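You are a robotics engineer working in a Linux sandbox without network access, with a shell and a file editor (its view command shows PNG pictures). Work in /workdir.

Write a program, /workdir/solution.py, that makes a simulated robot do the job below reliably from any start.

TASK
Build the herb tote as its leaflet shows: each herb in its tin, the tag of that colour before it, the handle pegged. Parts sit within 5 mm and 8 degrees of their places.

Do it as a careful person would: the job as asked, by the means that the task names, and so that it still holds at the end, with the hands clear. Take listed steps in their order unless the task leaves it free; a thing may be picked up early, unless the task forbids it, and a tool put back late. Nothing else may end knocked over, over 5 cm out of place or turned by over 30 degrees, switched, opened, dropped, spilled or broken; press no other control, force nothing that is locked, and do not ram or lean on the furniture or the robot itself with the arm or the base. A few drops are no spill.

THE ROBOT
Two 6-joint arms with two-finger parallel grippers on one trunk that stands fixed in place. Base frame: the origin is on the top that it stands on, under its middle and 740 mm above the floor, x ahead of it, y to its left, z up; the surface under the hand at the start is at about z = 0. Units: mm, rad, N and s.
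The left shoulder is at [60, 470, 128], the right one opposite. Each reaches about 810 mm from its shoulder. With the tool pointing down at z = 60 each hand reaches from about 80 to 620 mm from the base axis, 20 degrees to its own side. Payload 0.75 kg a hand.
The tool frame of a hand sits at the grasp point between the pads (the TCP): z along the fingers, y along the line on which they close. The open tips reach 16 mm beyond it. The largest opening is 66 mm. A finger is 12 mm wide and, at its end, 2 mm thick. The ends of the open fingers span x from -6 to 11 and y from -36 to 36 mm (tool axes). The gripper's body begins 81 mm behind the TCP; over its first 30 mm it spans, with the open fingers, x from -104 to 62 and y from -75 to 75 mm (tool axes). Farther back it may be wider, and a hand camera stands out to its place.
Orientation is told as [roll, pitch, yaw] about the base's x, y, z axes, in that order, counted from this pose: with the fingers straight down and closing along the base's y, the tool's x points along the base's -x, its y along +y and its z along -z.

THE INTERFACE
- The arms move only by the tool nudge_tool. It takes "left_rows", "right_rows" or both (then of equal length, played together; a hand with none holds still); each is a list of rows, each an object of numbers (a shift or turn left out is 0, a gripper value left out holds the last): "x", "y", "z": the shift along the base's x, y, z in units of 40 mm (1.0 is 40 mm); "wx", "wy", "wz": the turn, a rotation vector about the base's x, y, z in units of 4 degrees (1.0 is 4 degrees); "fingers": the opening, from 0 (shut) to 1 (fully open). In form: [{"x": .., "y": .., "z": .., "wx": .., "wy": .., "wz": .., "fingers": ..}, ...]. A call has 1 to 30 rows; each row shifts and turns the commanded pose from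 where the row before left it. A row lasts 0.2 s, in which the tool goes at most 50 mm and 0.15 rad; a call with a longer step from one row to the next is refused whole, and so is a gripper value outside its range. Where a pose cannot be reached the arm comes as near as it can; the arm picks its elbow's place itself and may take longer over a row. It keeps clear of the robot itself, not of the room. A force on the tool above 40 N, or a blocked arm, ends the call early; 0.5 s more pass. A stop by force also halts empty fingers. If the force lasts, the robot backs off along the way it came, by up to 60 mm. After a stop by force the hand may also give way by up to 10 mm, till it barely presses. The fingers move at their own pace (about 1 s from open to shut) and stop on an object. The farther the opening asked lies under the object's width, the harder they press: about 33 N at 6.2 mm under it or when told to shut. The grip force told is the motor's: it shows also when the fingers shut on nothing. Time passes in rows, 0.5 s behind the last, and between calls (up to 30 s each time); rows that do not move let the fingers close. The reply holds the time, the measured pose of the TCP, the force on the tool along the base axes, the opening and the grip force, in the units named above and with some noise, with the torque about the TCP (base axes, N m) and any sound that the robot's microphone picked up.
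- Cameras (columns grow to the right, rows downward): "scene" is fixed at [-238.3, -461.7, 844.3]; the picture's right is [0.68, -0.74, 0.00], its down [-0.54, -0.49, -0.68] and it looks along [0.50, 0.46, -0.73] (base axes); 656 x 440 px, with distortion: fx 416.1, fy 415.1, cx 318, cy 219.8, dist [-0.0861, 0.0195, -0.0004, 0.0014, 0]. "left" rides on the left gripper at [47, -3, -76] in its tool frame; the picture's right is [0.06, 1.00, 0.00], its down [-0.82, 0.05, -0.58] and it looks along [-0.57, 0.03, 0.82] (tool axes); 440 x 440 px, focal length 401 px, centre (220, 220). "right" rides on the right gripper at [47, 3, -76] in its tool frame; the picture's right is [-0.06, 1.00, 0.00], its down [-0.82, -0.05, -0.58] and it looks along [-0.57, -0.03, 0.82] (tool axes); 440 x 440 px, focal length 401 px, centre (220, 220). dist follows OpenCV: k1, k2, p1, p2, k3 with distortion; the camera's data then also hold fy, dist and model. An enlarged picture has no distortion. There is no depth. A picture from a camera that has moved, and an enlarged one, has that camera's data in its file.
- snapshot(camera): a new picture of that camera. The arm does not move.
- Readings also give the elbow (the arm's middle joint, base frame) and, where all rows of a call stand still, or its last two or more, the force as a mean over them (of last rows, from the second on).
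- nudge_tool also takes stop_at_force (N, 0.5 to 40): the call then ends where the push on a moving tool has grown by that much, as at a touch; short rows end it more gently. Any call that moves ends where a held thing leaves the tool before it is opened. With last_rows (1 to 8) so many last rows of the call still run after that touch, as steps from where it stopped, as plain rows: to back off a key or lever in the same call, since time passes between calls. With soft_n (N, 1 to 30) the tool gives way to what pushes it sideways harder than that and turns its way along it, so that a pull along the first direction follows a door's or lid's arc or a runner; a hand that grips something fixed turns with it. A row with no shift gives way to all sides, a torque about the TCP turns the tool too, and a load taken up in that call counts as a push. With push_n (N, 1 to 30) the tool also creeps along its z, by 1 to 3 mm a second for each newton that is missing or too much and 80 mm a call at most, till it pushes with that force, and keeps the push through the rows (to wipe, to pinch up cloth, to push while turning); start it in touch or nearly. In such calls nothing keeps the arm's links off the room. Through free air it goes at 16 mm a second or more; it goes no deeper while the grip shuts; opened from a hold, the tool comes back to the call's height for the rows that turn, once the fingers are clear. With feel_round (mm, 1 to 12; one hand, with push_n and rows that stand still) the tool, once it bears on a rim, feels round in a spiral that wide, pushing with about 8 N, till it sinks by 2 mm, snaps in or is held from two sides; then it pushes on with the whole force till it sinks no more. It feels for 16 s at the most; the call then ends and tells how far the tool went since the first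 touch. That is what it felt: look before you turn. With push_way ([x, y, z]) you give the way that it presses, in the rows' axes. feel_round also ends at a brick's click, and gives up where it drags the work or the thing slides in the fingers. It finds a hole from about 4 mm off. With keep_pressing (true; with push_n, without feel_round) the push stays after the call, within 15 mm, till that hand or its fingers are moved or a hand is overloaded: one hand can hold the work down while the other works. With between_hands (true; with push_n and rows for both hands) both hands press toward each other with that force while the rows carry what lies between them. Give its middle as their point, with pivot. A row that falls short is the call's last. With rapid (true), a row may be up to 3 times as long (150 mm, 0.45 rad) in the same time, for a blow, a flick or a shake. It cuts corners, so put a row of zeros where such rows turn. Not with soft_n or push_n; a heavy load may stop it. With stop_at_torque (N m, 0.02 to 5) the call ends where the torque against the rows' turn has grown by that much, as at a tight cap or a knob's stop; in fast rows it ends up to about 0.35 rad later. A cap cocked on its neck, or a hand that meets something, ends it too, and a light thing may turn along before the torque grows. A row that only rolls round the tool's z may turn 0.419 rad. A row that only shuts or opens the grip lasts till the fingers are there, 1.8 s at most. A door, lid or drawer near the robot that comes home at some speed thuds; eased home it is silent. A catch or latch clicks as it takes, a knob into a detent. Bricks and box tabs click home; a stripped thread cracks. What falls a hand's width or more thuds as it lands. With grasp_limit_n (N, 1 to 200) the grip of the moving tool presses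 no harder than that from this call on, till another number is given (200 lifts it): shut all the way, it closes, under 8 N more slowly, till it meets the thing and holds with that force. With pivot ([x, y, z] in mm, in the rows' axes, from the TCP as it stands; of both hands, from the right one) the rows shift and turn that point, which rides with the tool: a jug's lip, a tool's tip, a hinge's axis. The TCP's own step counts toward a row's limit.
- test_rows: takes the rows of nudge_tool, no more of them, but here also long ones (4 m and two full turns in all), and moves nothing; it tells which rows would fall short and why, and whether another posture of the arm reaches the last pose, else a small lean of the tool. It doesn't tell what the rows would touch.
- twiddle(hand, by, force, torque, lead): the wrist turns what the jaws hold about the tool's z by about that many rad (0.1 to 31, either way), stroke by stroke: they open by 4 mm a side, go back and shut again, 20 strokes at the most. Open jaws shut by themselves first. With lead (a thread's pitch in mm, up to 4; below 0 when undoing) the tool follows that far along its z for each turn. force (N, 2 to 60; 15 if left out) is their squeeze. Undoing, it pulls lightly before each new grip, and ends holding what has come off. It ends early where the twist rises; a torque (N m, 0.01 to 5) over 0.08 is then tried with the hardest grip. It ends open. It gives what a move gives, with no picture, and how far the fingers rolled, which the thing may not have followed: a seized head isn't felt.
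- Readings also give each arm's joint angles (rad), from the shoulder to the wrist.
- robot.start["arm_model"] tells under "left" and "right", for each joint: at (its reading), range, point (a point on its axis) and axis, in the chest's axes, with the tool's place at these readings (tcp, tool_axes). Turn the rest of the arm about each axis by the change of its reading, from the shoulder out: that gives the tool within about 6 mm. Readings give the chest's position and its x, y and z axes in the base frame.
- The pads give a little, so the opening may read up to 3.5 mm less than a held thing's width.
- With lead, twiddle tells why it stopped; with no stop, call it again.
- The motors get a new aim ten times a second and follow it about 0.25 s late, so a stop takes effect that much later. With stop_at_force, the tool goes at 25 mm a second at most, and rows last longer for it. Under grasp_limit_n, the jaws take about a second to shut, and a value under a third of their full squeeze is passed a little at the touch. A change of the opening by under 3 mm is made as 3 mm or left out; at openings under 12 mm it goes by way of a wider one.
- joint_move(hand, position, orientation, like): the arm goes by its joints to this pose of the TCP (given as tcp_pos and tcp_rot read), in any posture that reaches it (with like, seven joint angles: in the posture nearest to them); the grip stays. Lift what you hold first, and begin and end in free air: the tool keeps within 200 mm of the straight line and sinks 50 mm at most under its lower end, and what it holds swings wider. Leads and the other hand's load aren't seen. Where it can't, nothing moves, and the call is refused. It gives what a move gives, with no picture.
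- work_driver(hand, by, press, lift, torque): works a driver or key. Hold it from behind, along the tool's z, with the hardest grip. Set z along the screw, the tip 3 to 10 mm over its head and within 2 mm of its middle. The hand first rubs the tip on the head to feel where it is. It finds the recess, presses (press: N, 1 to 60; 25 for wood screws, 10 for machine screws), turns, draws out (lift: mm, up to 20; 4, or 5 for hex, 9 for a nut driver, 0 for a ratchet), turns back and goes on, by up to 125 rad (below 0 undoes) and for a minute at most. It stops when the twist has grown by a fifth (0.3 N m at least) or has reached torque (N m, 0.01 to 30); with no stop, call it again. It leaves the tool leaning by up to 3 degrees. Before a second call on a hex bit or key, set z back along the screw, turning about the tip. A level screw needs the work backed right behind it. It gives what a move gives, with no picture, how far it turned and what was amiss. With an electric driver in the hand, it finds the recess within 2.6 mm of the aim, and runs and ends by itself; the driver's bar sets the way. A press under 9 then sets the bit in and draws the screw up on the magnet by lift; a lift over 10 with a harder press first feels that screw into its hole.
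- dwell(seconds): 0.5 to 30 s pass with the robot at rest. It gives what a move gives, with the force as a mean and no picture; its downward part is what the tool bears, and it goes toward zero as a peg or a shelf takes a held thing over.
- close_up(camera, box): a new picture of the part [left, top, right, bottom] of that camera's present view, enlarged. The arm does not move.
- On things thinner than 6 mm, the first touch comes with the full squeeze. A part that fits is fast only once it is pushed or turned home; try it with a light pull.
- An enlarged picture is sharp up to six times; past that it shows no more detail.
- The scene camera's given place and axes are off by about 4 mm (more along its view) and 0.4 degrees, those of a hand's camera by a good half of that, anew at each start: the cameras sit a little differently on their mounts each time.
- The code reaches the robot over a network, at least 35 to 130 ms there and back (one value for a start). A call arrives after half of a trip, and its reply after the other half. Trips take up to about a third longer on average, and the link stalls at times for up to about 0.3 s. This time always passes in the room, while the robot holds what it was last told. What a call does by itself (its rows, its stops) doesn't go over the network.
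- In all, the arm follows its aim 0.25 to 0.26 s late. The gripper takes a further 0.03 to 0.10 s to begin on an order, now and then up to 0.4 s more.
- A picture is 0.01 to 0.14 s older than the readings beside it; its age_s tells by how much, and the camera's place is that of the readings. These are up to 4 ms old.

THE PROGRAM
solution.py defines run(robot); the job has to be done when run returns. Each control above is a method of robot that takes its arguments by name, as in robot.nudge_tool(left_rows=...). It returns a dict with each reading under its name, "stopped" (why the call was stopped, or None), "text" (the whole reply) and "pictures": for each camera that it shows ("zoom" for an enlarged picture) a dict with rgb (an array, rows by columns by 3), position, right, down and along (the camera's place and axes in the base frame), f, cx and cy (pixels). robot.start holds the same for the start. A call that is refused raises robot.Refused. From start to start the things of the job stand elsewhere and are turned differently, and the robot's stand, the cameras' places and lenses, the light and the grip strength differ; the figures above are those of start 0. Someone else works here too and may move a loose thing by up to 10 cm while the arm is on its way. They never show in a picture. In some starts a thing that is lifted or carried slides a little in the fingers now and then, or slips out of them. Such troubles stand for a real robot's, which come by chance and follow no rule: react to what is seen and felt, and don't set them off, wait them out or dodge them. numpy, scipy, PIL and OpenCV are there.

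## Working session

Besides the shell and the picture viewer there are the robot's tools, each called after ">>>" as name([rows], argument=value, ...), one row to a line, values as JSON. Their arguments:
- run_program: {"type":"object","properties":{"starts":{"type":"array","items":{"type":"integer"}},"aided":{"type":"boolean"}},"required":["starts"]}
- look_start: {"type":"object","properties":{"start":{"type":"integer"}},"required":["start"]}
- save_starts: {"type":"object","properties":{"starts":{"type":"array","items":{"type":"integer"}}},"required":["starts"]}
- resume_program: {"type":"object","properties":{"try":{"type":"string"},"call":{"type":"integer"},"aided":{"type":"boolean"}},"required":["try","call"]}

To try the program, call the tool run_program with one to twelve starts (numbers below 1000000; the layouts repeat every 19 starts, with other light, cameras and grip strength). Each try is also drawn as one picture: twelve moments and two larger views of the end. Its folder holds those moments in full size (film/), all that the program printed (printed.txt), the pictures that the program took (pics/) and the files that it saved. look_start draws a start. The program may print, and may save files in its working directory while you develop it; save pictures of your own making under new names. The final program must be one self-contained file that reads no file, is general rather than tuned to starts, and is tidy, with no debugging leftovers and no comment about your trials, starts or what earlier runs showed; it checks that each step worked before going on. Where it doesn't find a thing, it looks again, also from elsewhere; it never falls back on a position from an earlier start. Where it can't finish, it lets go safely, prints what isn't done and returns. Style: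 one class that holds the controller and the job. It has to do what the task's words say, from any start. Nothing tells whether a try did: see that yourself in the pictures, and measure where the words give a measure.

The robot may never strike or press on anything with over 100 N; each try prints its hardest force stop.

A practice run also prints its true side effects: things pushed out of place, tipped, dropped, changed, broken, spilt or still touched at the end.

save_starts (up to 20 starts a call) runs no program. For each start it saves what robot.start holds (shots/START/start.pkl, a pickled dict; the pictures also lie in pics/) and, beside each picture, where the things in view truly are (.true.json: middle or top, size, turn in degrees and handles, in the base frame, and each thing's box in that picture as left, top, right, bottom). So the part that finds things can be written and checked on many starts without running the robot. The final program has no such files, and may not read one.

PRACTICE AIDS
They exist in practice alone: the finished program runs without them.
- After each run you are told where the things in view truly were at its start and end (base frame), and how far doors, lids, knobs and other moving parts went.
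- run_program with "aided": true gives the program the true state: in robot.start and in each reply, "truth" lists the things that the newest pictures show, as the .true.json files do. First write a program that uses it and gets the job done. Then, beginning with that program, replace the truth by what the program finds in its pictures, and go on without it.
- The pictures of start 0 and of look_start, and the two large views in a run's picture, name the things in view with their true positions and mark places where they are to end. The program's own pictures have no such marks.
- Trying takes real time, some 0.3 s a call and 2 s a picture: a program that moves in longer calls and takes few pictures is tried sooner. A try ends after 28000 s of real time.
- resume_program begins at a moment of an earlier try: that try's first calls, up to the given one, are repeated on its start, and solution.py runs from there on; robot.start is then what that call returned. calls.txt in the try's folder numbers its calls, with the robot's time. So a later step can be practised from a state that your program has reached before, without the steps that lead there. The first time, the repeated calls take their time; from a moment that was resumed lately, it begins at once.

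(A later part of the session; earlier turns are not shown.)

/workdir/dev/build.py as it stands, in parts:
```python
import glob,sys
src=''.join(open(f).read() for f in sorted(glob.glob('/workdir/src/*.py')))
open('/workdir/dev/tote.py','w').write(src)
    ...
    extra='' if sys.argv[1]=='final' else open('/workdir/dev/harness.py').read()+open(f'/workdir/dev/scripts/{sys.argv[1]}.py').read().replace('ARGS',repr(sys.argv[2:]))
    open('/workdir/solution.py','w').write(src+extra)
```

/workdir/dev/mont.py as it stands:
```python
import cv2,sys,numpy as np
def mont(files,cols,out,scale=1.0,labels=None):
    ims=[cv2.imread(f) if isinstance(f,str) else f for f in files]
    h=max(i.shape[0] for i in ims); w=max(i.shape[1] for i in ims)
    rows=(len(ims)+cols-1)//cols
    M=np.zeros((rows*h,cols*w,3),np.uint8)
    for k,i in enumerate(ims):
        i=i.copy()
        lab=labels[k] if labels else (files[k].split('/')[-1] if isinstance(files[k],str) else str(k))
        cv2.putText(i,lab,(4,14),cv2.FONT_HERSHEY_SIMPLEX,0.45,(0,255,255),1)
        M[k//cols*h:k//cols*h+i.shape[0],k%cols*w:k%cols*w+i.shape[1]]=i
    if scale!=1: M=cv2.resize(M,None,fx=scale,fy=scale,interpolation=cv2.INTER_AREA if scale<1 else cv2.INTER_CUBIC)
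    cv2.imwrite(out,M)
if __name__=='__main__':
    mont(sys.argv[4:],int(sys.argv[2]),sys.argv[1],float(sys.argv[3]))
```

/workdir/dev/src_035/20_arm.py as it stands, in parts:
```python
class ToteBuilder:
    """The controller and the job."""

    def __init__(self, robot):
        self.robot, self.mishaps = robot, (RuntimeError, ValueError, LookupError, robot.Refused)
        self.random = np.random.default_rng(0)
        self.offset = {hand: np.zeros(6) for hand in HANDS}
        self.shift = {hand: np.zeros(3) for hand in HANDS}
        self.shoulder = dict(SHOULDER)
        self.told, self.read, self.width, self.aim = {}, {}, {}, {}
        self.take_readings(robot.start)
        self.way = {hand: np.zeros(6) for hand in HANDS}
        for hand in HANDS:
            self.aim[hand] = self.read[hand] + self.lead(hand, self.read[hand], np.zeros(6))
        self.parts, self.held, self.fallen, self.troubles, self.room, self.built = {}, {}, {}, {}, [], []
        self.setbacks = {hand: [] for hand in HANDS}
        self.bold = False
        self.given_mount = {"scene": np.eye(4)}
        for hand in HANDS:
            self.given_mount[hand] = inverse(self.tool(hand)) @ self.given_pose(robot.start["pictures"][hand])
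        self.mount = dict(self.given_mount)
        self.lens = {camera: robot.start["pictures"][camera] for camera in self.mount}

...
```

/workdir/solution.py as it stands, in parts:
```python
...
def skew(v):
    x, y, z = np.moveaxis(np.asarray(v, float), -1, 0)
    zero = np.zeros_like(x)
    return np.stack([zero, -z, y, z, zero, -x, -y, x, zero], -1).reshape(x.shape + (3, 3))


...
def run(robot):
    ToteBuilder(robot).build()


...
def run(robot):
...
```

```bash
cd /workdir; python3 - <<'E'
import re,glob
def sub(p,a,b,n=1):
    s=open(p).read(); assert s.count(a)>=1,(p,a); assert n is None or s.count(a)==n,(p,a,s.count(a)); open(p,'w').write(s.replace(a,b))
import subprocess
print(subprocess.run(r'grep -n "skew(" src/*.py',shell=True,capture_output=True,text=True).stdout)
for p in glob.glob('src/*.py'):
    s=open(p).read(); t=re.sub(r'(?<![\w.])skew\(', 'cross_matrix(', s)
    if t!=s: open(p,'w').write(t)
sub('src/20_arm.py','class ToteBuilder:','\n\n# -------------------------------------------------------------------- the robot at work\n\nclass ToteBuilder:')
sub('src/20_arm.py','(RuntimeError, ValueError, LookupError, robot.Refused)','(RuntimeError, ValueError, LookupError, cv2.error, robot.Refused)')
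E
python3 dev/build.py final; python3 - <<'E'
L=open('/workdir/solution.py').read().split('\n')
for i,l in enumerate(L):
    if len(l)>120: print('long',i+1,len(l))
    if l.rstrip()!=l: print('trail',i+1)
    if l.startswith('    # -----') and (L[i-1]!='' or L[i-2]=='' or L[i+1]!=''): print('sect',i+1,repr(L[i-2][:30]),repr(L[i-1][:30]))
    if l.startswith('# -----') and (L[i-1]!='' or L[i-2]!='' or L[i-3]==''): print('top',i+1,l)
    if l.startswith(('def ','class ','@')) and not (L[i-1].startswith('@') or L[i-1]=='' and (L[i-2]=='' and L[i-3]!='' or L[i-2].startswith('# --'))): print('def',i+1,l)
    if l.startswith('    def ') and not (L[i-1].startswith('    @') or L[i-1]=='' and L[i-2]!=''): print('meth',i+1,l)
print(len(L))
E
python3 - <<'E'
import ast,re,collections
s=open('/workdir/solution.py').read(); t=ast.parse(s)
words=collections.Counter(re.findall(r'[A-Za-z_]\w*',s))
for n in ast.walk(t):
    if isinstance(n,ast.FunctionDef) and words[n.name]<2: print('unused def',n.name)
for n in t.body:
    if isinstance(n,ast.Assign):
        for x in ast.walk(n.targets[0]):
            if isinstance(x,ast.Name) and words[x.id]<2: print('unused const',x.id)
# unused locals
for f in ast.walk(t):
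    if isinstance(f,ast.FunctionDef):
        st={x.id for x in ast.walk(f) if isinstance(x,ast.Name) and isinstance(x.ctx,ast.Store)}|{a.arg for a in f.args.args}
        ld={x.id for x in ast.walk(f) if isinstance(x,ast.Name) and isinstance(x.ctx,ast.Load)}
        u=st-ld-{'_'}
        if u: print(f.name,u)
E
```

```text
src/00_head.py:61:def skew(v):
src/00_head.py:70:    cross = skew(vector) / angle
src/20_arm.py:148:        levers = np.vstack([squash @ np.c_[np.eye(3), -skew(arm)] for arm in apply(goal, points) - point])
src/40_fit.py:105:                turns = skew(apply(body.pose, body.model.corners) - body.pivot) @ body.doubt[3:]

sect 846 '        gap = np.pad(self.clea' '        return self.follow(han'
2589
unused def run
unused def __init__
votes {'total'}
plan {'group'}
```

```bash
cd /workdir; sed -i '1i\\' src/30_camera.py; grep -n -B3 -A14 "def votes" src/45_find.py; python3 dev/build.py final; sed -n 538,560p solution.py; sed -n 842,852p solution.py; tail -5 solution.py
```

```text
65-        lens = np.c_[view.focal * X, view.focal * Y, np.r_[view.centre, 1]] @ view.pose[:3, :3].T @ plane
66-        return cv2.warpPerspective(picture, lens, size, flags=cv2.INTER_LINEAR | cv2.WARP_INVERSE_MAP)
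67-
68:    def votes(self, views, worlds, colours, z, low, high):
69-        """For a grid on a level plane: the share of the pictures in which each spot shows one of these colours."""
70-        size = tuple(((high - low) / CELL).astype(int) + 1)
71-        shown, seen = np.zeros((2,) + size[::-1], np.float32)
72-        backdrop = gather([("room", np.eye(4), solid) for solid in (self.leaflet, self.wall)])
73-        for view, world in zip(views, worlds):
74-            spots = self.spots_seen(view, 8, z)
75-            clear = ((spots[..., :2] > low - 20) & (spots[..., :2] < high + 20)).all(-1) & (spots[..., 2] < z + 1)
76-            if clear.any():
77-                clear[clear] = ~(hidden(world, view.pose[:3, 3], spots[clear], -1.5)
78-                                 | hidden(backdrop, view.pose[:3, 3], self.spots_seen(view, 8, 0)[clear], -4))
79-                weight = cv2.resize(clear.astype(np.float32), view.rgb.shape[1::-1])
80-                for total, picture in ((shown, weight * self.shows(view, colours)), (seen, weight)):
81-                    total += self.from_above(view, picture, np.r_[low, z], CELL, size)
82-        return shown / (seen + 0.5)
        self.offset = {hand: np.zeros(6) for hand in HANDS}
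        self.shift = {hand: np.zeros(3) for hand in HANDS}
        self.shoulder = dict(SHOULDER)
        self.told, self.read, self.width, self.aim = {}, {}, {}, {}
        self.take_readings(robot.start)
        self.way = {hand: np.zeros(6) for hand in HANDS}
        for hand in HANDS:
            self.aim[hand] = self.read[hand] + self.lead(hand, self.read[hand], np.zeros(6))
        self.parts, self.held, self.fallen, self.troubles, self.room, self.built = {}, {}, {}, {}, [], []
        self.setbacks = {hand: [] for hand in HANDS}
        self.bold = False
        self.given_mount = {"scene": np.eye(4)}
        for hand in HANDS:
            self.given_mount[hand] = inverse(self.tool(hand)) @ self.given_pose(robot.start["pictures"][hand])
        self.mount = dict(self.given_mount)
        self.lens = {camera: robot.start["pictures"][camera] for camera in self.mount}

    # ---------------------------------------------------------------- kinematics

    def links(self, hand, q):
        """The frames of turret, upper arm, forearm, wrist fork, wrist and tool."""
        shifts = (self.shoulder[hand], 0 * Z, UPPER_ARM, FOREARM * Z, 0 * Z, HAND_LENGTH * Z)
        frames = []
        path = np.vstack([np.linspace(a, b, int(np.abs(b - a) @ SWING / 30) + 2)[1:]
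                          for a, b in zip([self.joints(hand), *path], path)])
        gap = np.pad(self.clearance(hand, path, world, balls), 2, "edge")
        return self.follow(hand, path, np.clip(1.7 * np.min([gap[k:k + len(path)] for k in range(5)], 0), 14, 40))

    # ---------------------------------------------------------------- cameras

    @staticmethod
    def given_pose(picture):
        axes = np.array([picture["right"], picture["down"], picture["along"]], float).T
        return pose(picture["position"], Rotation.from_matrix(axes).as_matrix())
                print(f"Not in its place: {name} ({self.troubles.get(name, 'an earlier step is not done')}).")


def run(robot):
    ToteBuilder(robot).build()
```

```bash
cd /workdir; cp solution.py dev/final_036.py; cp -r src dev/src_036; df -h /workdir | tail -1; du -sh runs
```

```text
/dev/vda        252G   32G   50G  39% /
30G	runs
```

>>> run_program(starts=[133,134,135,136,137,138,139,140,141,142,143,144])

```text
start 133: the program ran to its end; ended at 4969 s after 2452 calls; force stops 0; side effects: none; picture: runs/036_start133/film.png
truly, at the start (base frame, mm): pine tote floor middle [254.0, 60.0, 18.0], turned -92.0 degrees; four-hole tin holder middle [219.0, 385.0, 8.0], turned -90.0 degrees; green end board middle [443.0, 460.0, 115.0], turned -83.0 degrees; pine slat middle [372.0, 6.0, 22.0], turned -92.0 degrees; pink herb tag middle [344.0, 569.0, 9.0], turned 72.0 degrees; green end board middle [451.0, 395.0, 115.0], turned -83.0 degrees; pine slat middle [412.0, 5.0, 22.0], turned -92.0 degrees; chive plug middle [403.0, -223.0, 74.0], turned -104.0 degrees; basil plug middle [281.0, -380.0, 63.0], turned 11.0 degrees; blue herb tin middle [371.0, -388.0, 40.0], turned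 -127.0 degrees; tote handle middle [452.0, 3.0, 26.0], turned -92.0 degrees; blue herb tag middle [273.0, 345.0, 15.0], turned 94.0 degrees; red wooden peg middle [554.0, 412.0, 20.0], turned 171.0 degrees; purple sage plug middle [321.0, -272.0, 66.0], turned -7.0 degrees; red wooden peg middle [55.0, 311.0, 20.0], turned -72.0 degrees; yellow herb tin middle [601.0, -251.0, 40.0], turned -100.0 degrees
truly, at the end (base frame, mm): pine tote floor middle [246.0, 54.0, 18.0], turned -88.0 degrees; four-hole tin holder middle [246.0, 53.0, 22.0], turned -88.0 degrees; green end board middle [252.0, -98.0, 124.0], turned -88.0 degrees; pine slat middle [289.0, 55.0, 73.0], turned -88.0 degrees; pink herb tag middle [202.0, 83.0, 89.0], turned -88.0 degrees; green end board middle [241.0, 205.0, 124.0], turned -88.0 degrees; pine slat middle [204.0, 52.0, 73.0], turned -88.0 degrees; chive plug middle [245.0, 21.0, 92.0], turned -178.0 degrees; basil plug middle [241.0, 148.0, 81.0], turned -77.0 degrees; blue herb tin middle [242.0, 149.0, 54.0], turned 133.0 degrees; tote handle middle [246.0, 54.0, 207.0], turned -88.0 degrees; blue herb tag middle [201.0, 148.0, 89.0], turned -89.0 degrees; purple sage plug middle [246.0, 85.0, 84.0], turned -72.0 degrees; red wooden peg middle [251.0, -113.0, 212.0], turned 104.0 degrees; yellow herb tin middle [246.0, 21.0, 54.0], turned -118.0 degrees; pink herb tin middle [246.0, 85.0, 54.0], turned -78.0 degrees

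start 134: the program ran to its end; ended at 4092 s after 2057 calls; force stops 0; side effects: none; picture: runs/036_start134/film.png
truly, at the start (base frame, mm): pine tote floor middle [242.0, 52.0, 18.0], turned -86.0 degrees; four-hole tin holder middle [212.0, 418.0, 8.0], turned -92.0 degrees; green end board middle [426.0, 447.0, 115.0], turned -90.0 degrees; pine slat middle [367.0, 50.0, 22.0], turned -95.0 degrees; pink herb tag middle [398.0, 566.0, 9.0], turned -36.0 degrees; green end board middle [426.0, 382.0, 115.0], turned -90.0 degrees; pine slat middle [407.0, 46.0, 22.0], turned -95.0 degrees; chive plug middle [206.0, -302.0, 74.0], turned -89.0 degrees; basil plug middle [462.0, -206.0, 63.0], turned -97.0 degrees; blue herb tin middle [131.0, -106.0, 40.0], turned -167.0 degrees; tote handle middle [447.0, 42.0, 26.0], turned -95.0 degrees; blue herb tag middle [325.0, 536.0, 8.0], turned 172.0 degrees; red wooden peg middle [515.0, 363.0, 20.0], turned -132.0 degrees; purple sage plug middle [415.0, -302.0, 66.0], turned -106.0 degrees; red wooden peg middle [518.0, 323.0, 20.0], turned -107.0 degrees; yellow herb tin middle [206.0, -416.0, 40.0], turned 29.0 degrees
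truly, at the end (base frame, mm): pine tote floor middle [241.0, 53.0, 18.0], turned -86.0 degrees; four-hole tin holder middle [240.0, 52.0, 22.0], turned -86.0 degrees; green end board middle [231.0, 204.0, 124.0], turned -86.0 degrees; pine slat middle [283.0, 56.0, 73.0], turned -86.0 degrees; pink herb tag middle [196.0, 80.0, 89.0], turned -86.0 degrees; green end board middle [250.0, -98.0, 124.0], turned -86.0 degrees; pine slat middle [198.0, 50.0, 73.0], turned -87.0 degrees; chive plug middle [245.0, 19.0, 92.0], turned 140.0 degrees; basil plug middle [233.0, 150.0, 81.0], turned 3.0 degrees; blue herb tin middle [233.0, 148.0, 54.0], turned -147.0 degrees; tote handle middle [240.0, 53.0, 207.0], turned -87.0 degrees; blue herb tag middle [191.0, 146.0, 89.0], turned -87.0 degrees; red wooden peg middle [251.0, -113.0, 212.0], turned -111.0 degrees; purple sage plug middle [237.0, 84.0, 84.0], turned 179.0 degrees; red wooden peg middle [230.0, 219.0, 212.0], turned -104.0 degrees; yellow herb tin middle [243.0, 20.0, 54.0], turned -11.0 degrees

start 135: the program ran to its end; ended at 4466 s after 2391 calls; force stops 0; side effects: none; picture: runs/036_start135/film.png
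truly, at the start (base frame, mm): pine tote floor middle [284.0, 0.0, 18.0], turned -90.0 degrees; four-hole tin holder middle [183.0, 273.0, 8.0], turned -180.0 degrees; green end board middle [469.0, 410.0, 115.0], turned -90.0 degrees; pine slat middle [397.0, -18.0, 22.0], turned -88.0 degrees; pink herb tag middle [583.0, 461.0, 9.0], turned -97.0 degrees; green end board middle [469.0, 345.0, 115.0], turned -90.0 degrees; pine slat middle [437.0, -17.0, 22.0], turned -88.0 degrees; chive plug middle [521.0, -257.0, 74.0], turned 26.0 degrees; blue herb tin middle [255.0, -416.0, 40.0], turned -52.0 degrees; tote handle middle [477.0, -15.0, 26.0], turned -88.0 degrees; blue herb tag middle [232.0, 388.0, 9.0], turned -51.0 degrees; red wooden peg middle [490.0, 203.0, 20.0], turned 35.0 degrees; purple sage plug middle [82.0, -110.0, 66.0], turned -125.0 degrees; red wooden peg middle [360.0, 142.0, 20.0], turned 36.0 degrees; pink herb tin middle [163.0, -269.0, 40.0], turned -137.0 degrees; yellow herb tag middle [229.0, 206.0, 9.0], turned -83.0 degrees
truly, at the end (base frame, mm): pine tote floor middle [286.0, -5.0, 18.0], turned -90.0 degrees; four-hole tin holder middle [287.0, -5.0, 22.0], turned 91.0 degrees; green end board middle [287.0, -155.0, 124.0], turned -90.0 degrees; pine slat middle [328.0, -5.0, 73.0], turned -90.0 degrees; green end board middle [285.0, 146.0, 124.0], turned -90.0 degrees; pine slat middle [244.0, -5.0, 73.0], turned -90.0 degrees; chive plug middle [289.0, -36.0, 92.0], turned -60.0 degrees; blue herb tin middle [287.0, 90.0, 54.0], turned -141.0 degrees; tote handle middle [286.0, -4.0, 207.0], turned -90.0 degrees; red wooden peg middle [285.0, 163.0, 212.0], turned 37.0 degrees; red wooden peg middle [286.0, -171.0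, 212.0], turned 109.0 degrees; yellow herb tag middle [244.0, -37.0, 89.0], turned -90.0 degrees; white herb tin middle [287.0, -101.0, 54.0], turned 179.0 degrees; parsley plug middle [286.0, -101.0, 77.0], turned 39.0 degrees; white herb tag middle [243.0, -100.0, 89.0], turned -90.0 degrees; cork pot disc middle [329.0, -685.0, 11.0], turned -90.0 degrees

start 136: the program ran to its end; ended at 3967 s after 2052 calls; force stops 0; side effects: none; picture: runs/036_start136/film.png
truly, at the start (base frame, mm): pine tote floor middle [233.0, 4.0, 18.0], turned 65.0 degrees; four-hole tin holder middle [248.0, 367.0, 8.0], turned 89.0 degrees; green end board middle [468.0, 402.0, 115.0], turned -92.0 degrees; pine slat middle [404.0, 3.0, 22.0], turned -92.0 degrees; pink herb tag middle [300.0, 200.0, 8.0], turned -175.0 degrees; green end board middle [466.0, 337.0, 115.0], turned -92.0 degrees; pine slat middle [444.0, 2.0, 22.0], turned -92.0 degrees; chive plug middle [538.0, -368.0, 74.0], turned 31.0 degrees; basil plug middle [192.0, -357.0, 63.0], turned 90.0 degrees; blue herb tin middle [385.0, -231.0, 40.0], turned 151.0 degrees; tote handle middle [484.0, 1.0, 26.0], turned -92.0 degrees; blue herb tag middle [165.0, 291.0, 9.0], turned -10.0 degrees; red wooden peg middle [679.0, 323.0, 20.0], turned -57.0 degrees; purple sage plug middle [520.0, -273.0, 66.0], turned -87.0 degrees; red wooden peg middle [668.0, 260.0, 20.0], turned 108.0 degrees; yellow herb tin middle [315.0, -497.0, 40.0], turned -106.0 degrees
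truly, at the end (base frame, mm): pine tote floor middle [235.0, 4.0, 18.0], turned 66.0 degrees; four-hole tin holder middle [235.0, 3.0, 22.0], turned 66.0 degrees; green end board middle [172.0, -134.0, 124.0], turned -114.0 degrees; pine slat middle [273.0, -13.0, 73.0], turned -114.0 degrees; pink herb tag middle [207.0, 50.0, 89.0], turned -114.0 degrees; green end board middle [297.0, 142.0, 124.0], turned -114.0 degrees; pine slat middle [196.0, 22.0, 73.0], turned -114.0 degrees; chive plug middle [221.0, -28.0, 92.0], turned -128.0 degrees; basil plug middle [275.0, 89.0, 81.0], turned -99.0 degrees; blue herb tin middle [275.0, 90.0, 54.0], turned -115.0 degrees; tote handle middle [234.0, 3.0, 207.0], turned -114.0 degrees; blue herb tag middle [234.0, 110.0, 89.0], turned -114.0 degrees; red wooden peg middle [302.0, 155.0, 212.0], turned -110.0 degrees; purple sage plug middle [246.0, 31.0, 84.0], turned 37.0 degrees; red wooden peg middle [166.0, -150.0, 212.0], turned 65.0 degrees; yellow herb tin middle [222.0, -27.0, 54.0], turned 50.0 degrees

start 137: the program ran to its end; ended at 3738 s after 1957 calls; force stops 0; side effects: none; picture: runs/036_start137/film.png
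truly, at the start (base frame, mm): pine tote floor middle [275.0, 57.0, 18.0], turned -84.0 degrees; four-hole tin holder middle [276.0, 425.0, 8.0], turned -90.0 degrees; green end board middle [458.0, 488.0, 115.0], turned -92.0 degrees; pine slat middle [395.0, 87.0, 22.0], turned -98.0 degrees; pink herb tag middle [288.0, 381.0, 15.0], turned -136.0 degrees; green end board middle [457.0, 423.0, 115.0], turned -92.0 degrees; pine slat middle [435.0, 81.0, 22.0], turned -98.0 degrees; chive plug middle [452.0, -319.0, 74.0], turned -93.0 degrees; basil plug middle [379.0, -396.0, 63.0], turned 125.0 degrees; blue herb tin middle [121.0, 27.0, 40.0], turned -95.0 degrees; tote handle middle [471.0, 21.0, 26.0], turned 87.0 degrees; blue herb tag middle [605.0, 435.0, 9.0], turned -121.0 degrees; red wooden peg middle [545.0, 536.0, 20.0], turned -160.0 degrees; purple sage plug middle [335.0, -161.0, 66.0], turned -176.0 degrees; red wooden peg middle [193.0, 282.0, 20.0], turned 23.0 degrees; yellow herb tin middle [86.0, -152.0, 40.0], turned -25.0 degrees
truly, at the end (base frame, mm): pine tote floor middle [276.0, 58.0, 18.0], turned -84.0 degrees; four-hole tin holder middle [276.0, 59.0, 22.0], turned -84.0 degrees; green end board middle [261.0, 209.0, 124.0], turned -84.0 degrees; pine slat middle [319.0, 63.0, 73.0], turned -84.0 degrees; pink herb tag middle [230.0, 87.0, 89.0], turned -84.0 degrees; green end board middle [293.0, -92.0, 124.0], turned -84.0 degrees; pine slat middle [235.0, 55.0, 73.0], turned -84.0 degrees; chive plug middle [278.0, 25.0, 92.0], turned -135.0 degrees; basil plug middle [265.0, 153.0, 81.0], turned -136.0 degrees; blue herb tin middle [266.0, 154.0, 54.0], turned 150.0 degrees; tote handle middle [471.0, 21.0, 26.0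], turned 87.0 degrees; blue herb tag middle [225.0, 150.0, 89.0], turned -84.0 degrees; red wooden peg middle [545.0, 536.0, 20.0], turned -160.0 degrees; purple sage plug middle [271.0, 90.0, 84.0], turned 165.0 degrees; yellow herb tin middle [279.0, 27.0, 54.0], turned 101.0 degrees; pink herb tin middle [272.0, 89.0, 54.0], turned 56.0 degrees
Not in its place: white tag (it did not come to rest in its place).
Not in its place: handle (an earlier step is not done).
Not in its place: peg 1 (an earlier step is not done).
Not in its place: peg 2 (an earlier step is not done).

start 138: the program ran to its end; ended at 4105 s after 2005 calls; force stops 0; side effects: none; picture: runs/036_start138/film.png
truly, at the start (base frame, mm): pine tote floor middle [299.0, 104.0, 18.0], turned -93.0 degrees; four-hole tin holder middle [269.0, 435.0, 8.0], turned -90.0 degrees; green end board middle [469.0, 510.0, 115.0], turned -90.0 degrees; pine slat middle [403.0, 103.0, 22.0], turned -94.0 degrees; pink herb tag middle [319.0, 579.0, 10.0], turned 147.0 degrees; green end board middle [469.0, 445.0, 115.0], turned -90.0 degrees; pine slat middle [443.0, 100.0, 22.0], turned -94.0 degrees; chive plug middle [366.0, -320.0, 74.0], turned -147.0 degrees; basil plug middle [73.0, -60.0, 63.0], turned -94.0 degrees; blue herb tin middle [244.0, -135.0, 40.0], turned -50.0 degrees; tote handle middle [483.0, 97.0, 26.0], turned -94.0 degrees; blue herb tag middle [200.0, 327.0, 8.0], turned -103.0 degrees; red wooden peg middle [429.0, 574.0, 20.0], turned 114.0 degrees; purple sage plug middle [521.0, -186.0, 66.0], turned -43.0 degrees; red wooden peg middle [493.0, 314.0, 20.0], turned 168.0 degrees; yellow herb tin middle [107.0, -166.0, 40.0], turned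 -180.0 degrees
truly, at the end (base frame, mm): pine tote floor middle [298.0, 107.0, 18.0], turned -92.0 degrees; four-hole tin holder middle [298.0, 107.0, 22.0], turned -92.0 degrees; green end board middle [305.0, 259.0, 124.0], turned -92.0 degrees; pine slat middle [341.0, 106.0, 73.0], turned -92.0 degrees; pink herb tag middle [258.0, 142.0, 89.0], turned -92.0 degrees; green end board middle [292.0, -44.0, 124.0], turned -92.0 degrees; pine slat middle [257.0, 109.0, 73.0], turned -92.0 degrees; chive plug middle [297.0, 76.0, 92.0], turned -86.0 degrees; basil plug middle [302.0, 203.0, 81.0], turned 80.0 degrees; blue herb tin middle [301.0, 204.0, 54.0], turned 22.0 degrees; tote handle middle [299.0, 105.0, 207.0], turned -92.0 degrees; blue herb tag middle [261.0, 203.0, 89.0], turned -93.0 degrees; red wooden peg middle [306.0, 272.0, 212.0], turned 100.0 degrees; purple sage plug middle [299.0, 139.0, 84.0], turned -121.0 degrees; red wooden peg middle [293.0, -61.0, 212.0], turned 156.0 degrees; yellow herb tin middle [297.0, 75.0, 54.0], turned -26.0 degrees

start 139: the program ran to its end; ended at 3903 s after 1929 calls; force stops 0; side effects: none; picture: runs/036_start139/film.png
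truly, at the start (base frame, mm): pine tote floor middle [292.0, 5.0, 18.0], turned -90.0 degrees; four-hole tin holder middle [269.0, 335.0, 8.0], turned -90.0 degrees; green end board middle [513.0, 410.0, 115.0], turned -94.0 degrees; pine slat middle [390.0, 2.0, 22.0], turned -89.0 degrees; pink herb tag middle [208.0, 331.0, 10.0], turned -37.0 degrees; green end board middle [508.0, 345.0, 115.0], turned -94.0 degrees; pine slat middle [430.0, 2.0, 22.0], turned -89.0 degrees; chive plug middle [404.0, -223.0, 74.0], turned 82.0 degrees; basil plug middle [328.0, -375.0, 63.0], turned -102.0 degrees; blue herb tin middle [475.0, -307.0, 40.0], turned 153.0 degrees; tote handle middle [470.0, 3.0, 26.0], turned -89.0 degrees; blue herb tag middle [203.0, 408.0, 9.0], turned -8.0 degrees; red wooden peg middle [463.0, 464.0, 20.0], turned 169.0 degrees; purple sage plug middle [151.0, -73.0, 66.0], turned 89.0 degrees; red wooden peg middle [199.0, 17.0, 20.0], turned 70.0 degrees; yellow herb tin middle [212.0, -281.0, 40.0], turned -63.0 degrees
truly, at the end (base frame, mm): pine tote floor middle [292.0, 5.0, 18.0], turned -90.0 degrees; four-hole tin holder middle [292.0, 5.0, 22.0], turned -90.0 degrees; green end board middle [292.0, -145.0, 124.0], turned -90.0 degrees; pine slat middle [335.0, 5.0, 73.0], turned 90.0 degrees; pink herb tag middle [250.0, 39.0, 89.0], turned -91.0 degrees; green end board middle [293.0, 157.0, 124.0], turned -90.0 degrees; pine slat middle [250.0, 5.0, 73.0], turned -90.0 degrees; chive plug middle [292.0, -28.0, 92.0], turned 4.0 degrees; basil plug middle [292.0, 103.0, 81.0], turned -16.0 degrees; blue herb tin middle [292.0, 102.0, 54.0], turned 153.0 degrees; tote handle middle [293.0, 8.0, 207.0], turned -90.0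 degrees; blue herb tag middle [251.0, 102.0, 89.0], turned -90.0 degrees; red wooden peg middle [293.0, 175.0, 212.0], turned -11.0 degrees; purple sage plug middle [294.0, 36.0, 84.0], turned 105.0 degrees; red wooden peg middle [293.0, -159.0, 212.0], turned 174.0 degrees; yellow herb tin middle [292.0, -27.0, 54.0], turned 73.0 degrees

start 140: the program ran to its end; ended at 4227 s after 2115 calls; force stops 0; side effects: none; picture: runs/036_start140/film.png
truly, at the start (base frame, mm): pine tote floor middle [308.0, 4.0, 18.0], turned -87.0 degrees; four-hole tin holder middle [275.0, 326.0, 8.0], turned -87.0 degrees; green end board middle [458.0, 402.0, 115.0], turned -84.0 degrees; pine slat middle [404.0, -6.0, 22.0], turned -90.0 degrees; pink herb tag middle [208.0, 362.0, 8.0], turned -94.0 degrees; green end board middle [465.0, 337.0, 115.0], turned -84.0 degrees; pine slat middle [444.0, -6.0, 22.0], turned -90.0 degrees; chive plug middle [468.0, -242.0, 74.0], turned -148.0 degrees; basil plug middle [167.0, -333.0, 63.0], turned -25.0 degrees; blue herb tin middle [288.0, -459.0, 40.0], turned 127.0 degrees; tote handle middle [484.0, -6.0, 26.0], turned -90.0 degrees; blue herb tag middle [140.0, 234.0, 9.0], turned 133.0 degrees; red wooden peg middle [480.0, 482.0, 20.0], turned -84.0 degrees; purple sage plug middle [261.0, -269.0, 66.0], turned 161.0 degrees; red wooden peg middle [123.0, 54.0, 20.0], turned 41.0 degrees; yellow herb tin middle [342.0, -219.0, 40.0], turned 98.0 degrees
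truly, at the end (base frame, mm): pine tote floor middle [308.0, 4.0, 18.0], turned -87.0 degrees; four-hole tin holder middle [307.0, 4.0, 22.0], turned 93.0 degrees; green end board middle [316.0, -147.0, 124.0], turned -87.0 degrees; pine slat middle [350.0, 6.0, 73.0], turned -87.0 degrees; pink herb tag middle [263.0, 32.0, 89.0], turned -87.0 degrees; green end board middle [300.0, 155.0, 124.0], turned -87.0 degrees; pine slat middle [266.0, 1.0, 73.0], turned -87.0 degrees; chive plug middle [306.0, -29.0, 92.0], turned 141.0 degrees; basil plug middle [300.0, 99.0, 81.0], turned 77.0 degrees; blue herb tin middle [301.0, 100.0, 54.0], turned 74.0 degrees; tote handle middle [309.0, 3.0, 207.0], turned -87.0 degrees; blue herb tag middle [261.0, 97.0, 89.0], turned -87.0 degrees; red wooden peg middle [300.0, 170.0, 212.0], turned 142.0 degrees; purple sage plug middle [305.0, 35.0, 84.0], turned 79.0 degrees; red wooden peg middle [318.0, -163.0, 212.0], turned 15.0 degrees; yellow herb tin middle [308.0, -29.0, 54.0], turned 176.0 degrees

start 141: the program ran to its end; ended at 3794 s after 1985 calls; force stops 0; side effects: none; picture: runs/036_start141/film.png
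truly, at the start (base frame, mm): pine tote floor middle [195.0, 14.0, 18.0], turned 122.0 degrees; four-hole tin holder middle [256.0, 340.0, 8.0], turned -91.0 degrees; green end board middle [469.0, 410.0, 115.0], turned -90.0 degrees; pine slat middle [364.0, -5.0, 22.0], turned -88.0 degrees; pink herb tag middle [584.0, 386.0, 9.0], turned -3.0 degrees; green end board middle [469.0, 345.0, 115.0], turned -90.0 degrees; pine slat middle [404.0, -4.0, 22.0], turned -88.0 degrees; chive plug middle [417.0, -391.0, 74.0], turned 101.0 degrees; basil plug middle [314.0, -507.0, 63.0], turned -39.0 degrees; blue herb tin middle [139.0, -316.0, 40.0], turned -23.0 degrees; tote handle middle [444.0, -2.0, 26.0], turned -88.0 degrees; blue herb tag middle [379.0, 504.0, 9.0], turned 75.0 degrees; red wooden peg middle [577.0, 239.0, 20.0], turned -52.0 degrees; purple sage plug middle [570.0, -305.0, 66.0], turned -160.0 degrees; red wooden peg middle [174.0, 248.0, 20.0], turned -63.0 degrees; yellow herb tin middle [257.0, -331.0, 40.0], turned -39.0 degrees
truly, at the end (base frame, mm): pine tote floor middle [194.0, 15.0, 18.0], turned 122.0 degrees; four-hole tin holder middle [194.0, 15.0, 22.0], turned -58.0 degrees; green end board middle [114.0, 144.0, 124.0], turned 122.0 degrees; pine slat middle [230.0, 37.0, 73.0], turned -58.0 degrees; pink herb tag middle [141.0, 18.0, 89.0], turned -58.0 degrees; green end board middle [274.0, -113.0, 124.0], turned -58.0 degrees; pine slat middle [158.0, -7.0, 73.0], turned -58.0 degrees; chive plug middle [210.0, -15.0, 92.0], turned -92.0 degrees; basil plug middle [145.0, 97.0, 81.0], turned 34.0 degrees; blue herb tin middle [144.0, 96.0, 54.0], turned -146.0 degrees; tote handle middle [195.0, 14.0, 207.0],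 turned -58.0 degrees; blue herb tag middle [107.0, 74.0, 89.0], turned -58.0 degrees; red wooden peg middle [284.0, -127.0, 212.0], turned -14.0 degrees; purple sage plug middle [178.0, 42.0, 84.0], turned -90.0 degrees; red wooden peg middle [106.0, 155.0, 212.0], turned 81.0 degrees; yellow herb tin middle [210.0, -14.0, 54.0], turned -38.0 degrees

start 142: the program ran to its end; ended at 3931 s after 2078 calls; force stops 0; side effects: none; picture: runs/036_start142/film.png
truly, at the start (base frame, mm): pine tote floor middle [262.0, 178.0, 18.0], turned -90.0 degrees; four-hole tin holder middle [269.0, 535.0, 8.0], turned -90.0 degrees; green end board middle [472.0, 638.0, 115.0], turned -93.0 degrees; pine slat middle [404.0, 195.0, 22.0], turned -87.0 degrees; pink herb tag middle [168.0, 563.0, 9.0], turned 71.0 degrees; green end board middle [468.0, 573.0, 115.0], turned -93.0 degrees; pine slat middle [444.0, 197.0, 22.0], turned -87.0 degrees; chive plug middle [583.0, -67.0, 74.0], turned -82.0 degrees; basil plug middle [115.0, -277.0, 63.0], turned 38.0 degrees; blue herb tin middle [287.0, -132.0, 40.0], turned -115.0 degrees; tote handle middle [520.0, 154.0, 9.0], turned -89.0 degrees; blue herb tag middle [596.0, 630.0, 9.0], turned -63.0 degrees; red wooden peg middle [110.0, 350.0, 20.0], turned 19.0 degrees; purple sage plug middle [523.0, -181.0, 66.0], turned -31.0 degrees; red wooden peg middle [334.0, 693.0, 20.0], turned -176.0 degrees; yellow herb tin middle [408.0, -215.0, 40.0], turned -43.0 degrees
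truly, at the end (base frame, mm): pine tote floor middle [217.0, 112.0, 18.0], turned -91.0 degrees; four-hole tin holder middle [216.0, 111.0, 22.0], turned -91.0 degrees; green end board middle [213.0, -39.0, 124.0], turned -91.0 degrees; pine slat middle [259.0, 112.0, 73.0], turned -91.0 degrees; pink herb tag middle [174.0, 145.0, 89.0], turned -91.0 degrees; green end board middle [220.0, 264.0, 124.0], turned -91.0 degrees; pine slat middle [174.0, 114.0, 73.0], turned -91.0 degrees; chive plug middle [213.0, 79.0, 92.0], turned -121.0 degrees; basil plug middle [219.0, 207.0, 81.0], turned 136.0 degrees; blue herb tin middle [218.0, 208.0, 54.0], turned 168.0 degrees; tote handle middle [217.0, 112.0, 207.0], turned -91.0 degrees; blue herb tag middle [175.0, 209.0, 89.0], turned -91.0 degrees; red wooden peg middle [214.0, -55.0, 212.0], turned -142.0 degrees; purple sage plug middle [216.0, 143.0, 84.0], turned 53.0 degrees; yellow herb tin middle [214.0, 80.0, 54.0], turned 119.0 degrees; pink herb tin middle [217.0, 143.0, 54.0], turned 112.0 degrees

start 143: the program ran to its end; ended at 3987 s after 2019 calls; force stops 0; side effects: none; picture: runs/036_start143/film.png
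truly, at the start (base frame, mm): pine tote floor middle [284.0, 0.0, 18.0], turned -90.0 degrees; four-hole tin holder middle [272.0, 376.0, 8.0], turned -91.0 degrees; green end board middle [475.0, 410.0, 115.0], turned -87.0 degrees; pine slat middle [409.0, -15.0, 22.0], turned -86.0 degrees; green end board middle [478.0, 346.0, 115.0], turned -87.0 degrees; pine slat middle [449.0, -13.0, 22.0], turned -86.0 degrees; chive plug middle [560.0, -366.0, 74.0], turned -76.0 degrees; basil plug middle [356.0, -457.0, 63.0], turned -123.0 degrees; blue herb tin middle [58.0, -285.0, 40.0], turned 65.0 degrees; tote handle middle [489.0, -10.0, 26.0], turned -86.0 degrees; blue herb tag middle [253.0, 409.0, 12.0], turned 89.0 degrees; red wooden peg middle [612.0, 297.0, 20.0], turned -34.0 degrees; purple sage plug middle [454.0, -238.0, 66.0], turned -173.0 degrees; red wooden peg middle [288.0, 204.0, 20.0], turned -49.0 degrees; yellow herb tin middle [131.0, -92.0, 40.0], turned 150.0 degrees; pink herb tin middle [193.0, -233.0, 40.0], turned 130.0 degrees
truly, at the end (base frame, mm): pine tote floor middle [284.0, 1.0, 18.0], turned -90.0 degrees; four-hole tin holder middle [284.0, 1.0, 22.0], turned -90.0 degrees; green end board middle [284.0, -150.0, 124.0], turned -90.0 degrees; pine slat middle [326.0, 0.0, 73.0], turned -90.0 degrees; pink herb tag middle [241.0, 32.0, 89.0], turned -90.0 degrees; green end board middle [284.0, 152.0, 124.0], turned -90.0 degrees; pine slat middle [242.0, 0.0, 73.0], turned 90.0 degrees; chive plug middle [284.0, -30.0, 92.0], turned -136.0 degrees; basil plug middle [282.0, 99.0, 81.0], turned 110.0 degrees; blue herb tin middle [283.0, 98.0, 54.0], turned -130.0 degrees; tote handle middle [285.0, -1.0, 207.0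], turned -90.0 degrees; blue herb tag middle [241.0, 95.0, 89.0], turned -90.0 degrees; red wooden peg middle [285.0, -168.0, 212.0], turned -28.0 degrees; purple sage plug middle [281.0, 35.0, 84.0], turned 134.0 degrees; red wooden peg middle [286.0, 166.0, 212.0], turned -35.0 degrees; yellow herb tin middle [284.0, -30.0, 54.0], turned 150.0 degrees

start 144: the program ran to its end; ended at 3899 s after 2189 calls; force stops 0; side effects: none; picture: runs/036_start144/film.png
truly, at the start (base frame, mm): pine tote floor middle [293.0, 48.0, 18.0], turned -91.0 degrees; four-hole tin holder middle [281.0, 404.0, 8.0], turned -92.0 degrees; green end board middle [496.0, 448.0, 115.0], turned -90.0 degrees; pine slat middle [397.0, 73.0, 22.0], turned -90.0 degrees; pink herb tag middle [201.0, 259.0, 9.0], turned -171.0 degrees; green end board middle [497.0, 383.0, 115.0], turned -90.0 degrees; pine slat middle [437.0, 73.0, 22.0], turned -90.0 degrees; chive plug middle [233.0, -334.0, 74.0], turned -95.0 degrees; basil plug middle [366.0, -401.0, 63.0], turned 71.0 degrees; blue herb tin middle [461.0, -263.0, 40.0], turned 177.0 degrees; tote handle middle [477.0, 72.0, 26.0], turned -90.0 degrees; blue herb tag middle [348.0, 556.0, 9.0], turned 72.0 degrees; red wooden peg middle [429.0, 519.0, 20.0], turned 131.0 degrees; purple sage plug middle [337.0, -269.0, 66.0], turned -135.0 degrees; red wooden peg middle [479.0, 532.0, 20.0], turned -178.0 degrees; yellow herb tin middle [192.0, -51.0, 40.0], turned 75.0 degrees
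truly, at the end (base frame, mm): pine tote floor middle [292.0, 49.0, 18.0], turned -91.0 degrees; four-hole tin holder middle [292.0, 50.0, 22.0], turned -91.0 degrees; green end board middle [291.0, -101.0, 124.0], turned -91.0 degrees; pine slat middle [250.0, 50.0, 73.0], turned 89.0 degrees; pink herb tag middle [251.0, 82.0, 89.0], turned -91.0 degrees; green end board middle [295.0, 200.0, 124.0], turned -91.0 degrees; pine slat middle [335.0, 49.0, 73.0], turned -91.0 degrees; chive plug middle [293.0, 19.0, 92.0], turned 127.0 degrees; basil plug middle [291.0, 147.0, 81.0], turned -14.0 degrees; blue herb tin middle [292.0, 147.0, 54.0], turned 146.0 degrees; tote handle middle [293.0, 48.0, 207.0], turned -91.0 degrees; blue herb tag middle [250.0, 147.0, 89.0], turned -91.0 degrees; red wooden peg middle [291.0, -119.0, 212.0], turned 7.0 degrees; purple sage plug middle [292.0, 84.0, 84.0], turned 148.0 degrees; red wooden peg middle [296.0, 215.0, 212.0], turned -172.0 degrees; yellow herb tin middle [292.0, 18.0, 54.0], turned 75.0 degrees
```

```bash
cd /workdir; ls runs/036_start137 runs/036_start137/film; ls runs/036_start137/pics | wc -l; ls runs/036_start137/pics | tail -6; tail -5 runs/036_start137/calls.txt | cut -c1-200; cat dev/pic.py
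```

```text
runs/036_start137:
calls.txt
film
film.png
pics
printed.txt
solution.py

runs/036_start137/film:
00_0s.png
01_90s.png
02_164s.png
03_374s.png
04_577s.png
05_982s.png
06_1215s.png
07_1682s.png
08_2073s.png
09_2833s.png
10_3307s.png
11_3738s.png
1486
994_zoom.json
994_zoom.png
996_zoom.json
996_zoom.png
999_zoom.json
999_zoom.png
1953 3718.1 s close_up
1954 3726.4 s nudge_tool
1955 3727.1 s nudge_tool
1956 3733.7 s nudge_tool
1957 3737.7 s nudge_tool
import sys,glob,os
sys.path.insert(0,'/workdir/dev')
from mont import mont
# pic.py RUN FROM TO cols scale : pictures between my call numbers
run,a,b=sys.argv[1],int(sys.argv[2]),int(sys.argv[3])
p=sorted(glob.glob(f'/workdir/runs/{run}/pics/*zoom.png'),key=lambda f:int(os.path.basename(f).split('_')[0]))
c=[int(l.split()[0]) for l in open(f'/workdir/runs/{run}/calls.txt') if 'close_up' in l]
pairs=[(n,f) for n,f in zip(c[-len(p):],p) if a<=n<=b]
import cv2
ims=[cv2.imread(f) for _,f in pairs]; ims=[i[:, (i.shape[1]-440)//2:][:, :440] if i.shape[0]==440 else i for i in ims]
mont(ims,int(sys.argv[4]),'/workdir/view/a.png',float(sys.argv[5]),[str(n) for n,_ in pairs]); print(len(pairs))
```

View /workdir/runs/036_start137/film.png

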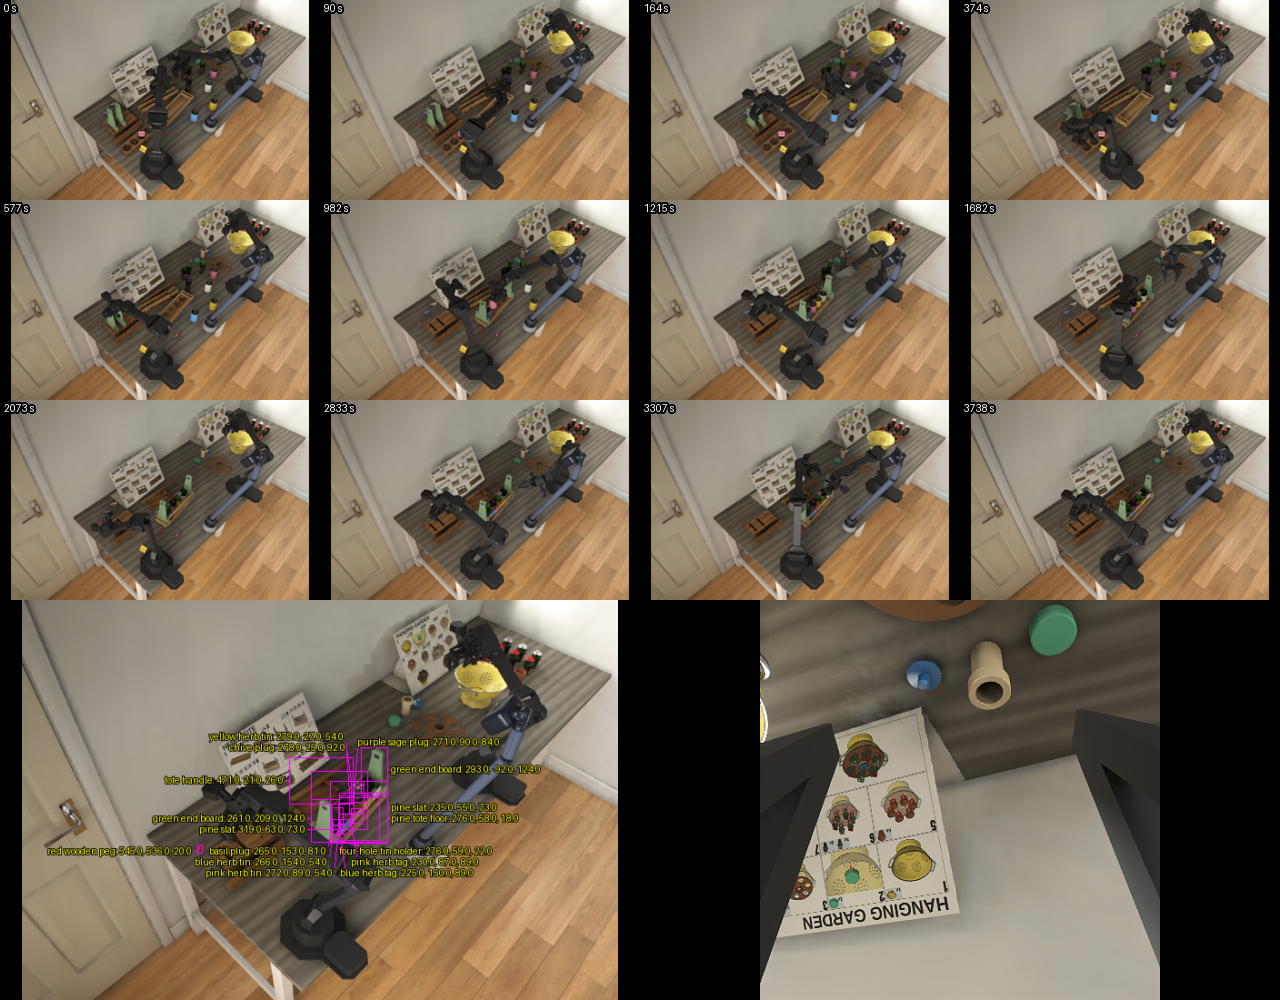

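```bash
cd /workdir; python3 dev/pic.py 036_start137 1835 1957 10 0.3; awk '$1>=1600{print $1":"substr($4,1,1)}' runs/036_start137/calls.txt | tr '\n' ' ' | sed 's/[0-9]*:n//g; s/  */ /g; s/:c//g'
```

```text
42
1600 1603 1610 1612 1621 1622 1626 1628 1630 1631 1632 1636 1638 1641 1644 1645 1646 1649 1650 1651 1653 1654 1655 1656 1657 1658 1661 1663 1666 1669 1670 1671 1675 1677 1678 1679 1680 1686 1688 1702 1703 1706 1708 1709 1710 1712 1715 1719 1733 1734 1735 1738 1739 1740 1742 1743 1744 1745 1746 1747 1752 1754 1756 1761 1762 1766 1769 1771 1772 1773 1775 1781 1783 1794 1795 1798 1800 1801 1802 1805 1808 1810 1814 1815 1816 1821 1822 1823 1825 1826 1827 1828 1829 1830 1833 1836 1838 1841 1842 1843 1847 1849 1850 1851 1852 1859 1864 1878 1879 1882 1884 1885 1886 1888 1891 1894 1913 1914 1915 1922 1923 1924 1926 1927 1928 1929 1930 1931 1934 1938 1940 1943 1944 1945 1949 1951 1953 
```

View /workdir/view/a.png

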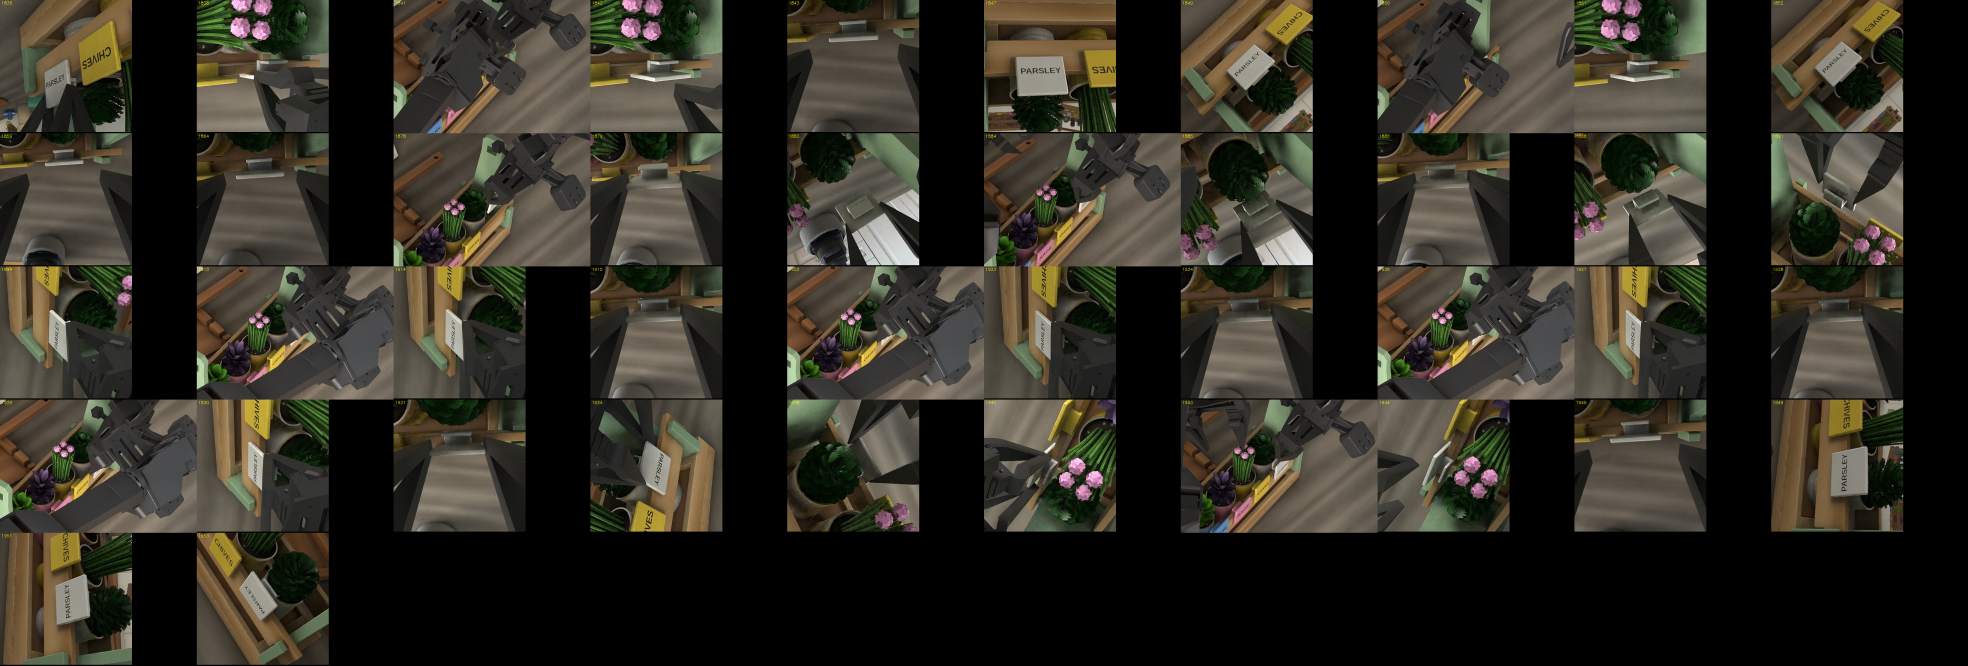

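```bash
cd /workdir; python3 dev/pic.py 036_start137 1943 1957 3 1.0; grep -n "pics\|def \|json" dev/harness.py | sed -n 1,60p | tail -22; sed -n 150,200p dev/harness.py
```

```text
6
59:    def keep(s, label):
63:    def load_from(cls, robot, path):
68:    def fit(s, bodies, views, worlds=None):
88:    def measure(s, names, views):
97:    def find(s, name, views, centre=None, radius=0, anyhow=False):
103:    def drifts(s, names, plane, spread, views):
106:    def let_go(s, hand, *a):
111:    def relax(s, hand):
114:    def misfit(s, name):
118:    def lose(s, name): s.say('LOST', name, s.middle(name)); super().lose(name)
120:    def set_fingers(s, hand, opening, squeeze=200):
124:    def advance(s, hand, goal, way):
128:    def peck(s, hand, tool, spots, back, within):
132:    def attempt(s, action, name):
133:        def watched(name):
144:    def colour_shares(s, name, views):
147:    def plan(s, name, goal):
151:    def travel(s, hand, q):
157:def traced(name, short=False):
158:    def method(s, *a, **k):
173:def begin(robot, args):
178:def attempt(s, f, *a):

    def travel(s, hand, q):
        ok = super().travel(hand, q)
        if not ok: s.say('travel failed', hand, np.round(q, 2).tolist(), 'clear', s.clearance(hand, np.array([s.joints(hand), q]), s.obstacles(hand), hand_balls(s.width[hand], s.load(hand))))
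        return ok


def traced(name, short=False):
    def method(s, *a, **k):
        if not short: s.say('>', name, *map(fmt, a))
        s.depth += 1
        try: r = getattr(super(Dev, s), name)(*a, **k)
        finally: s.depth -= 1
        if short: s.say(name, *map(fmt, a[:1]), '=', fmt(r) if not isinstance(r, tuple) else ' '.join(map(fmt, r)))
        elif r is not None and not isinstance(r, Record): s.say('<', name, fmt(r))
        return r
    setattr(Dev, name, method)


for name_ in ('inspect', 'centre', 'follow_tote', 'locate', 'pick', 'hand_over', 'put', 'insert', 'thread', 'is_home', 'set_down', 'even_out', 'shuffle', 'pair_up', 'stopover'): traced(name_)
for name_ in ('settle', 'line_up'): traced(name_, True)


def begin(robot, args):
    if args and args[0].endswith('.pkl'): return Dev.load_from(robot, '/workdir/runs/' + args[0])
    s = Dev(robot); s.take_stock(); s.stocked = True; s.keep('stock'); return s


def attempt(s, f, *a):
    try: f(*a); return True
    except RuntimeError as e: s.say('TROUBLE', e); print(*a, e)
    except Exception: s.say(traceback.format_exc()); print(traceback.format_exc()[-500:])
```

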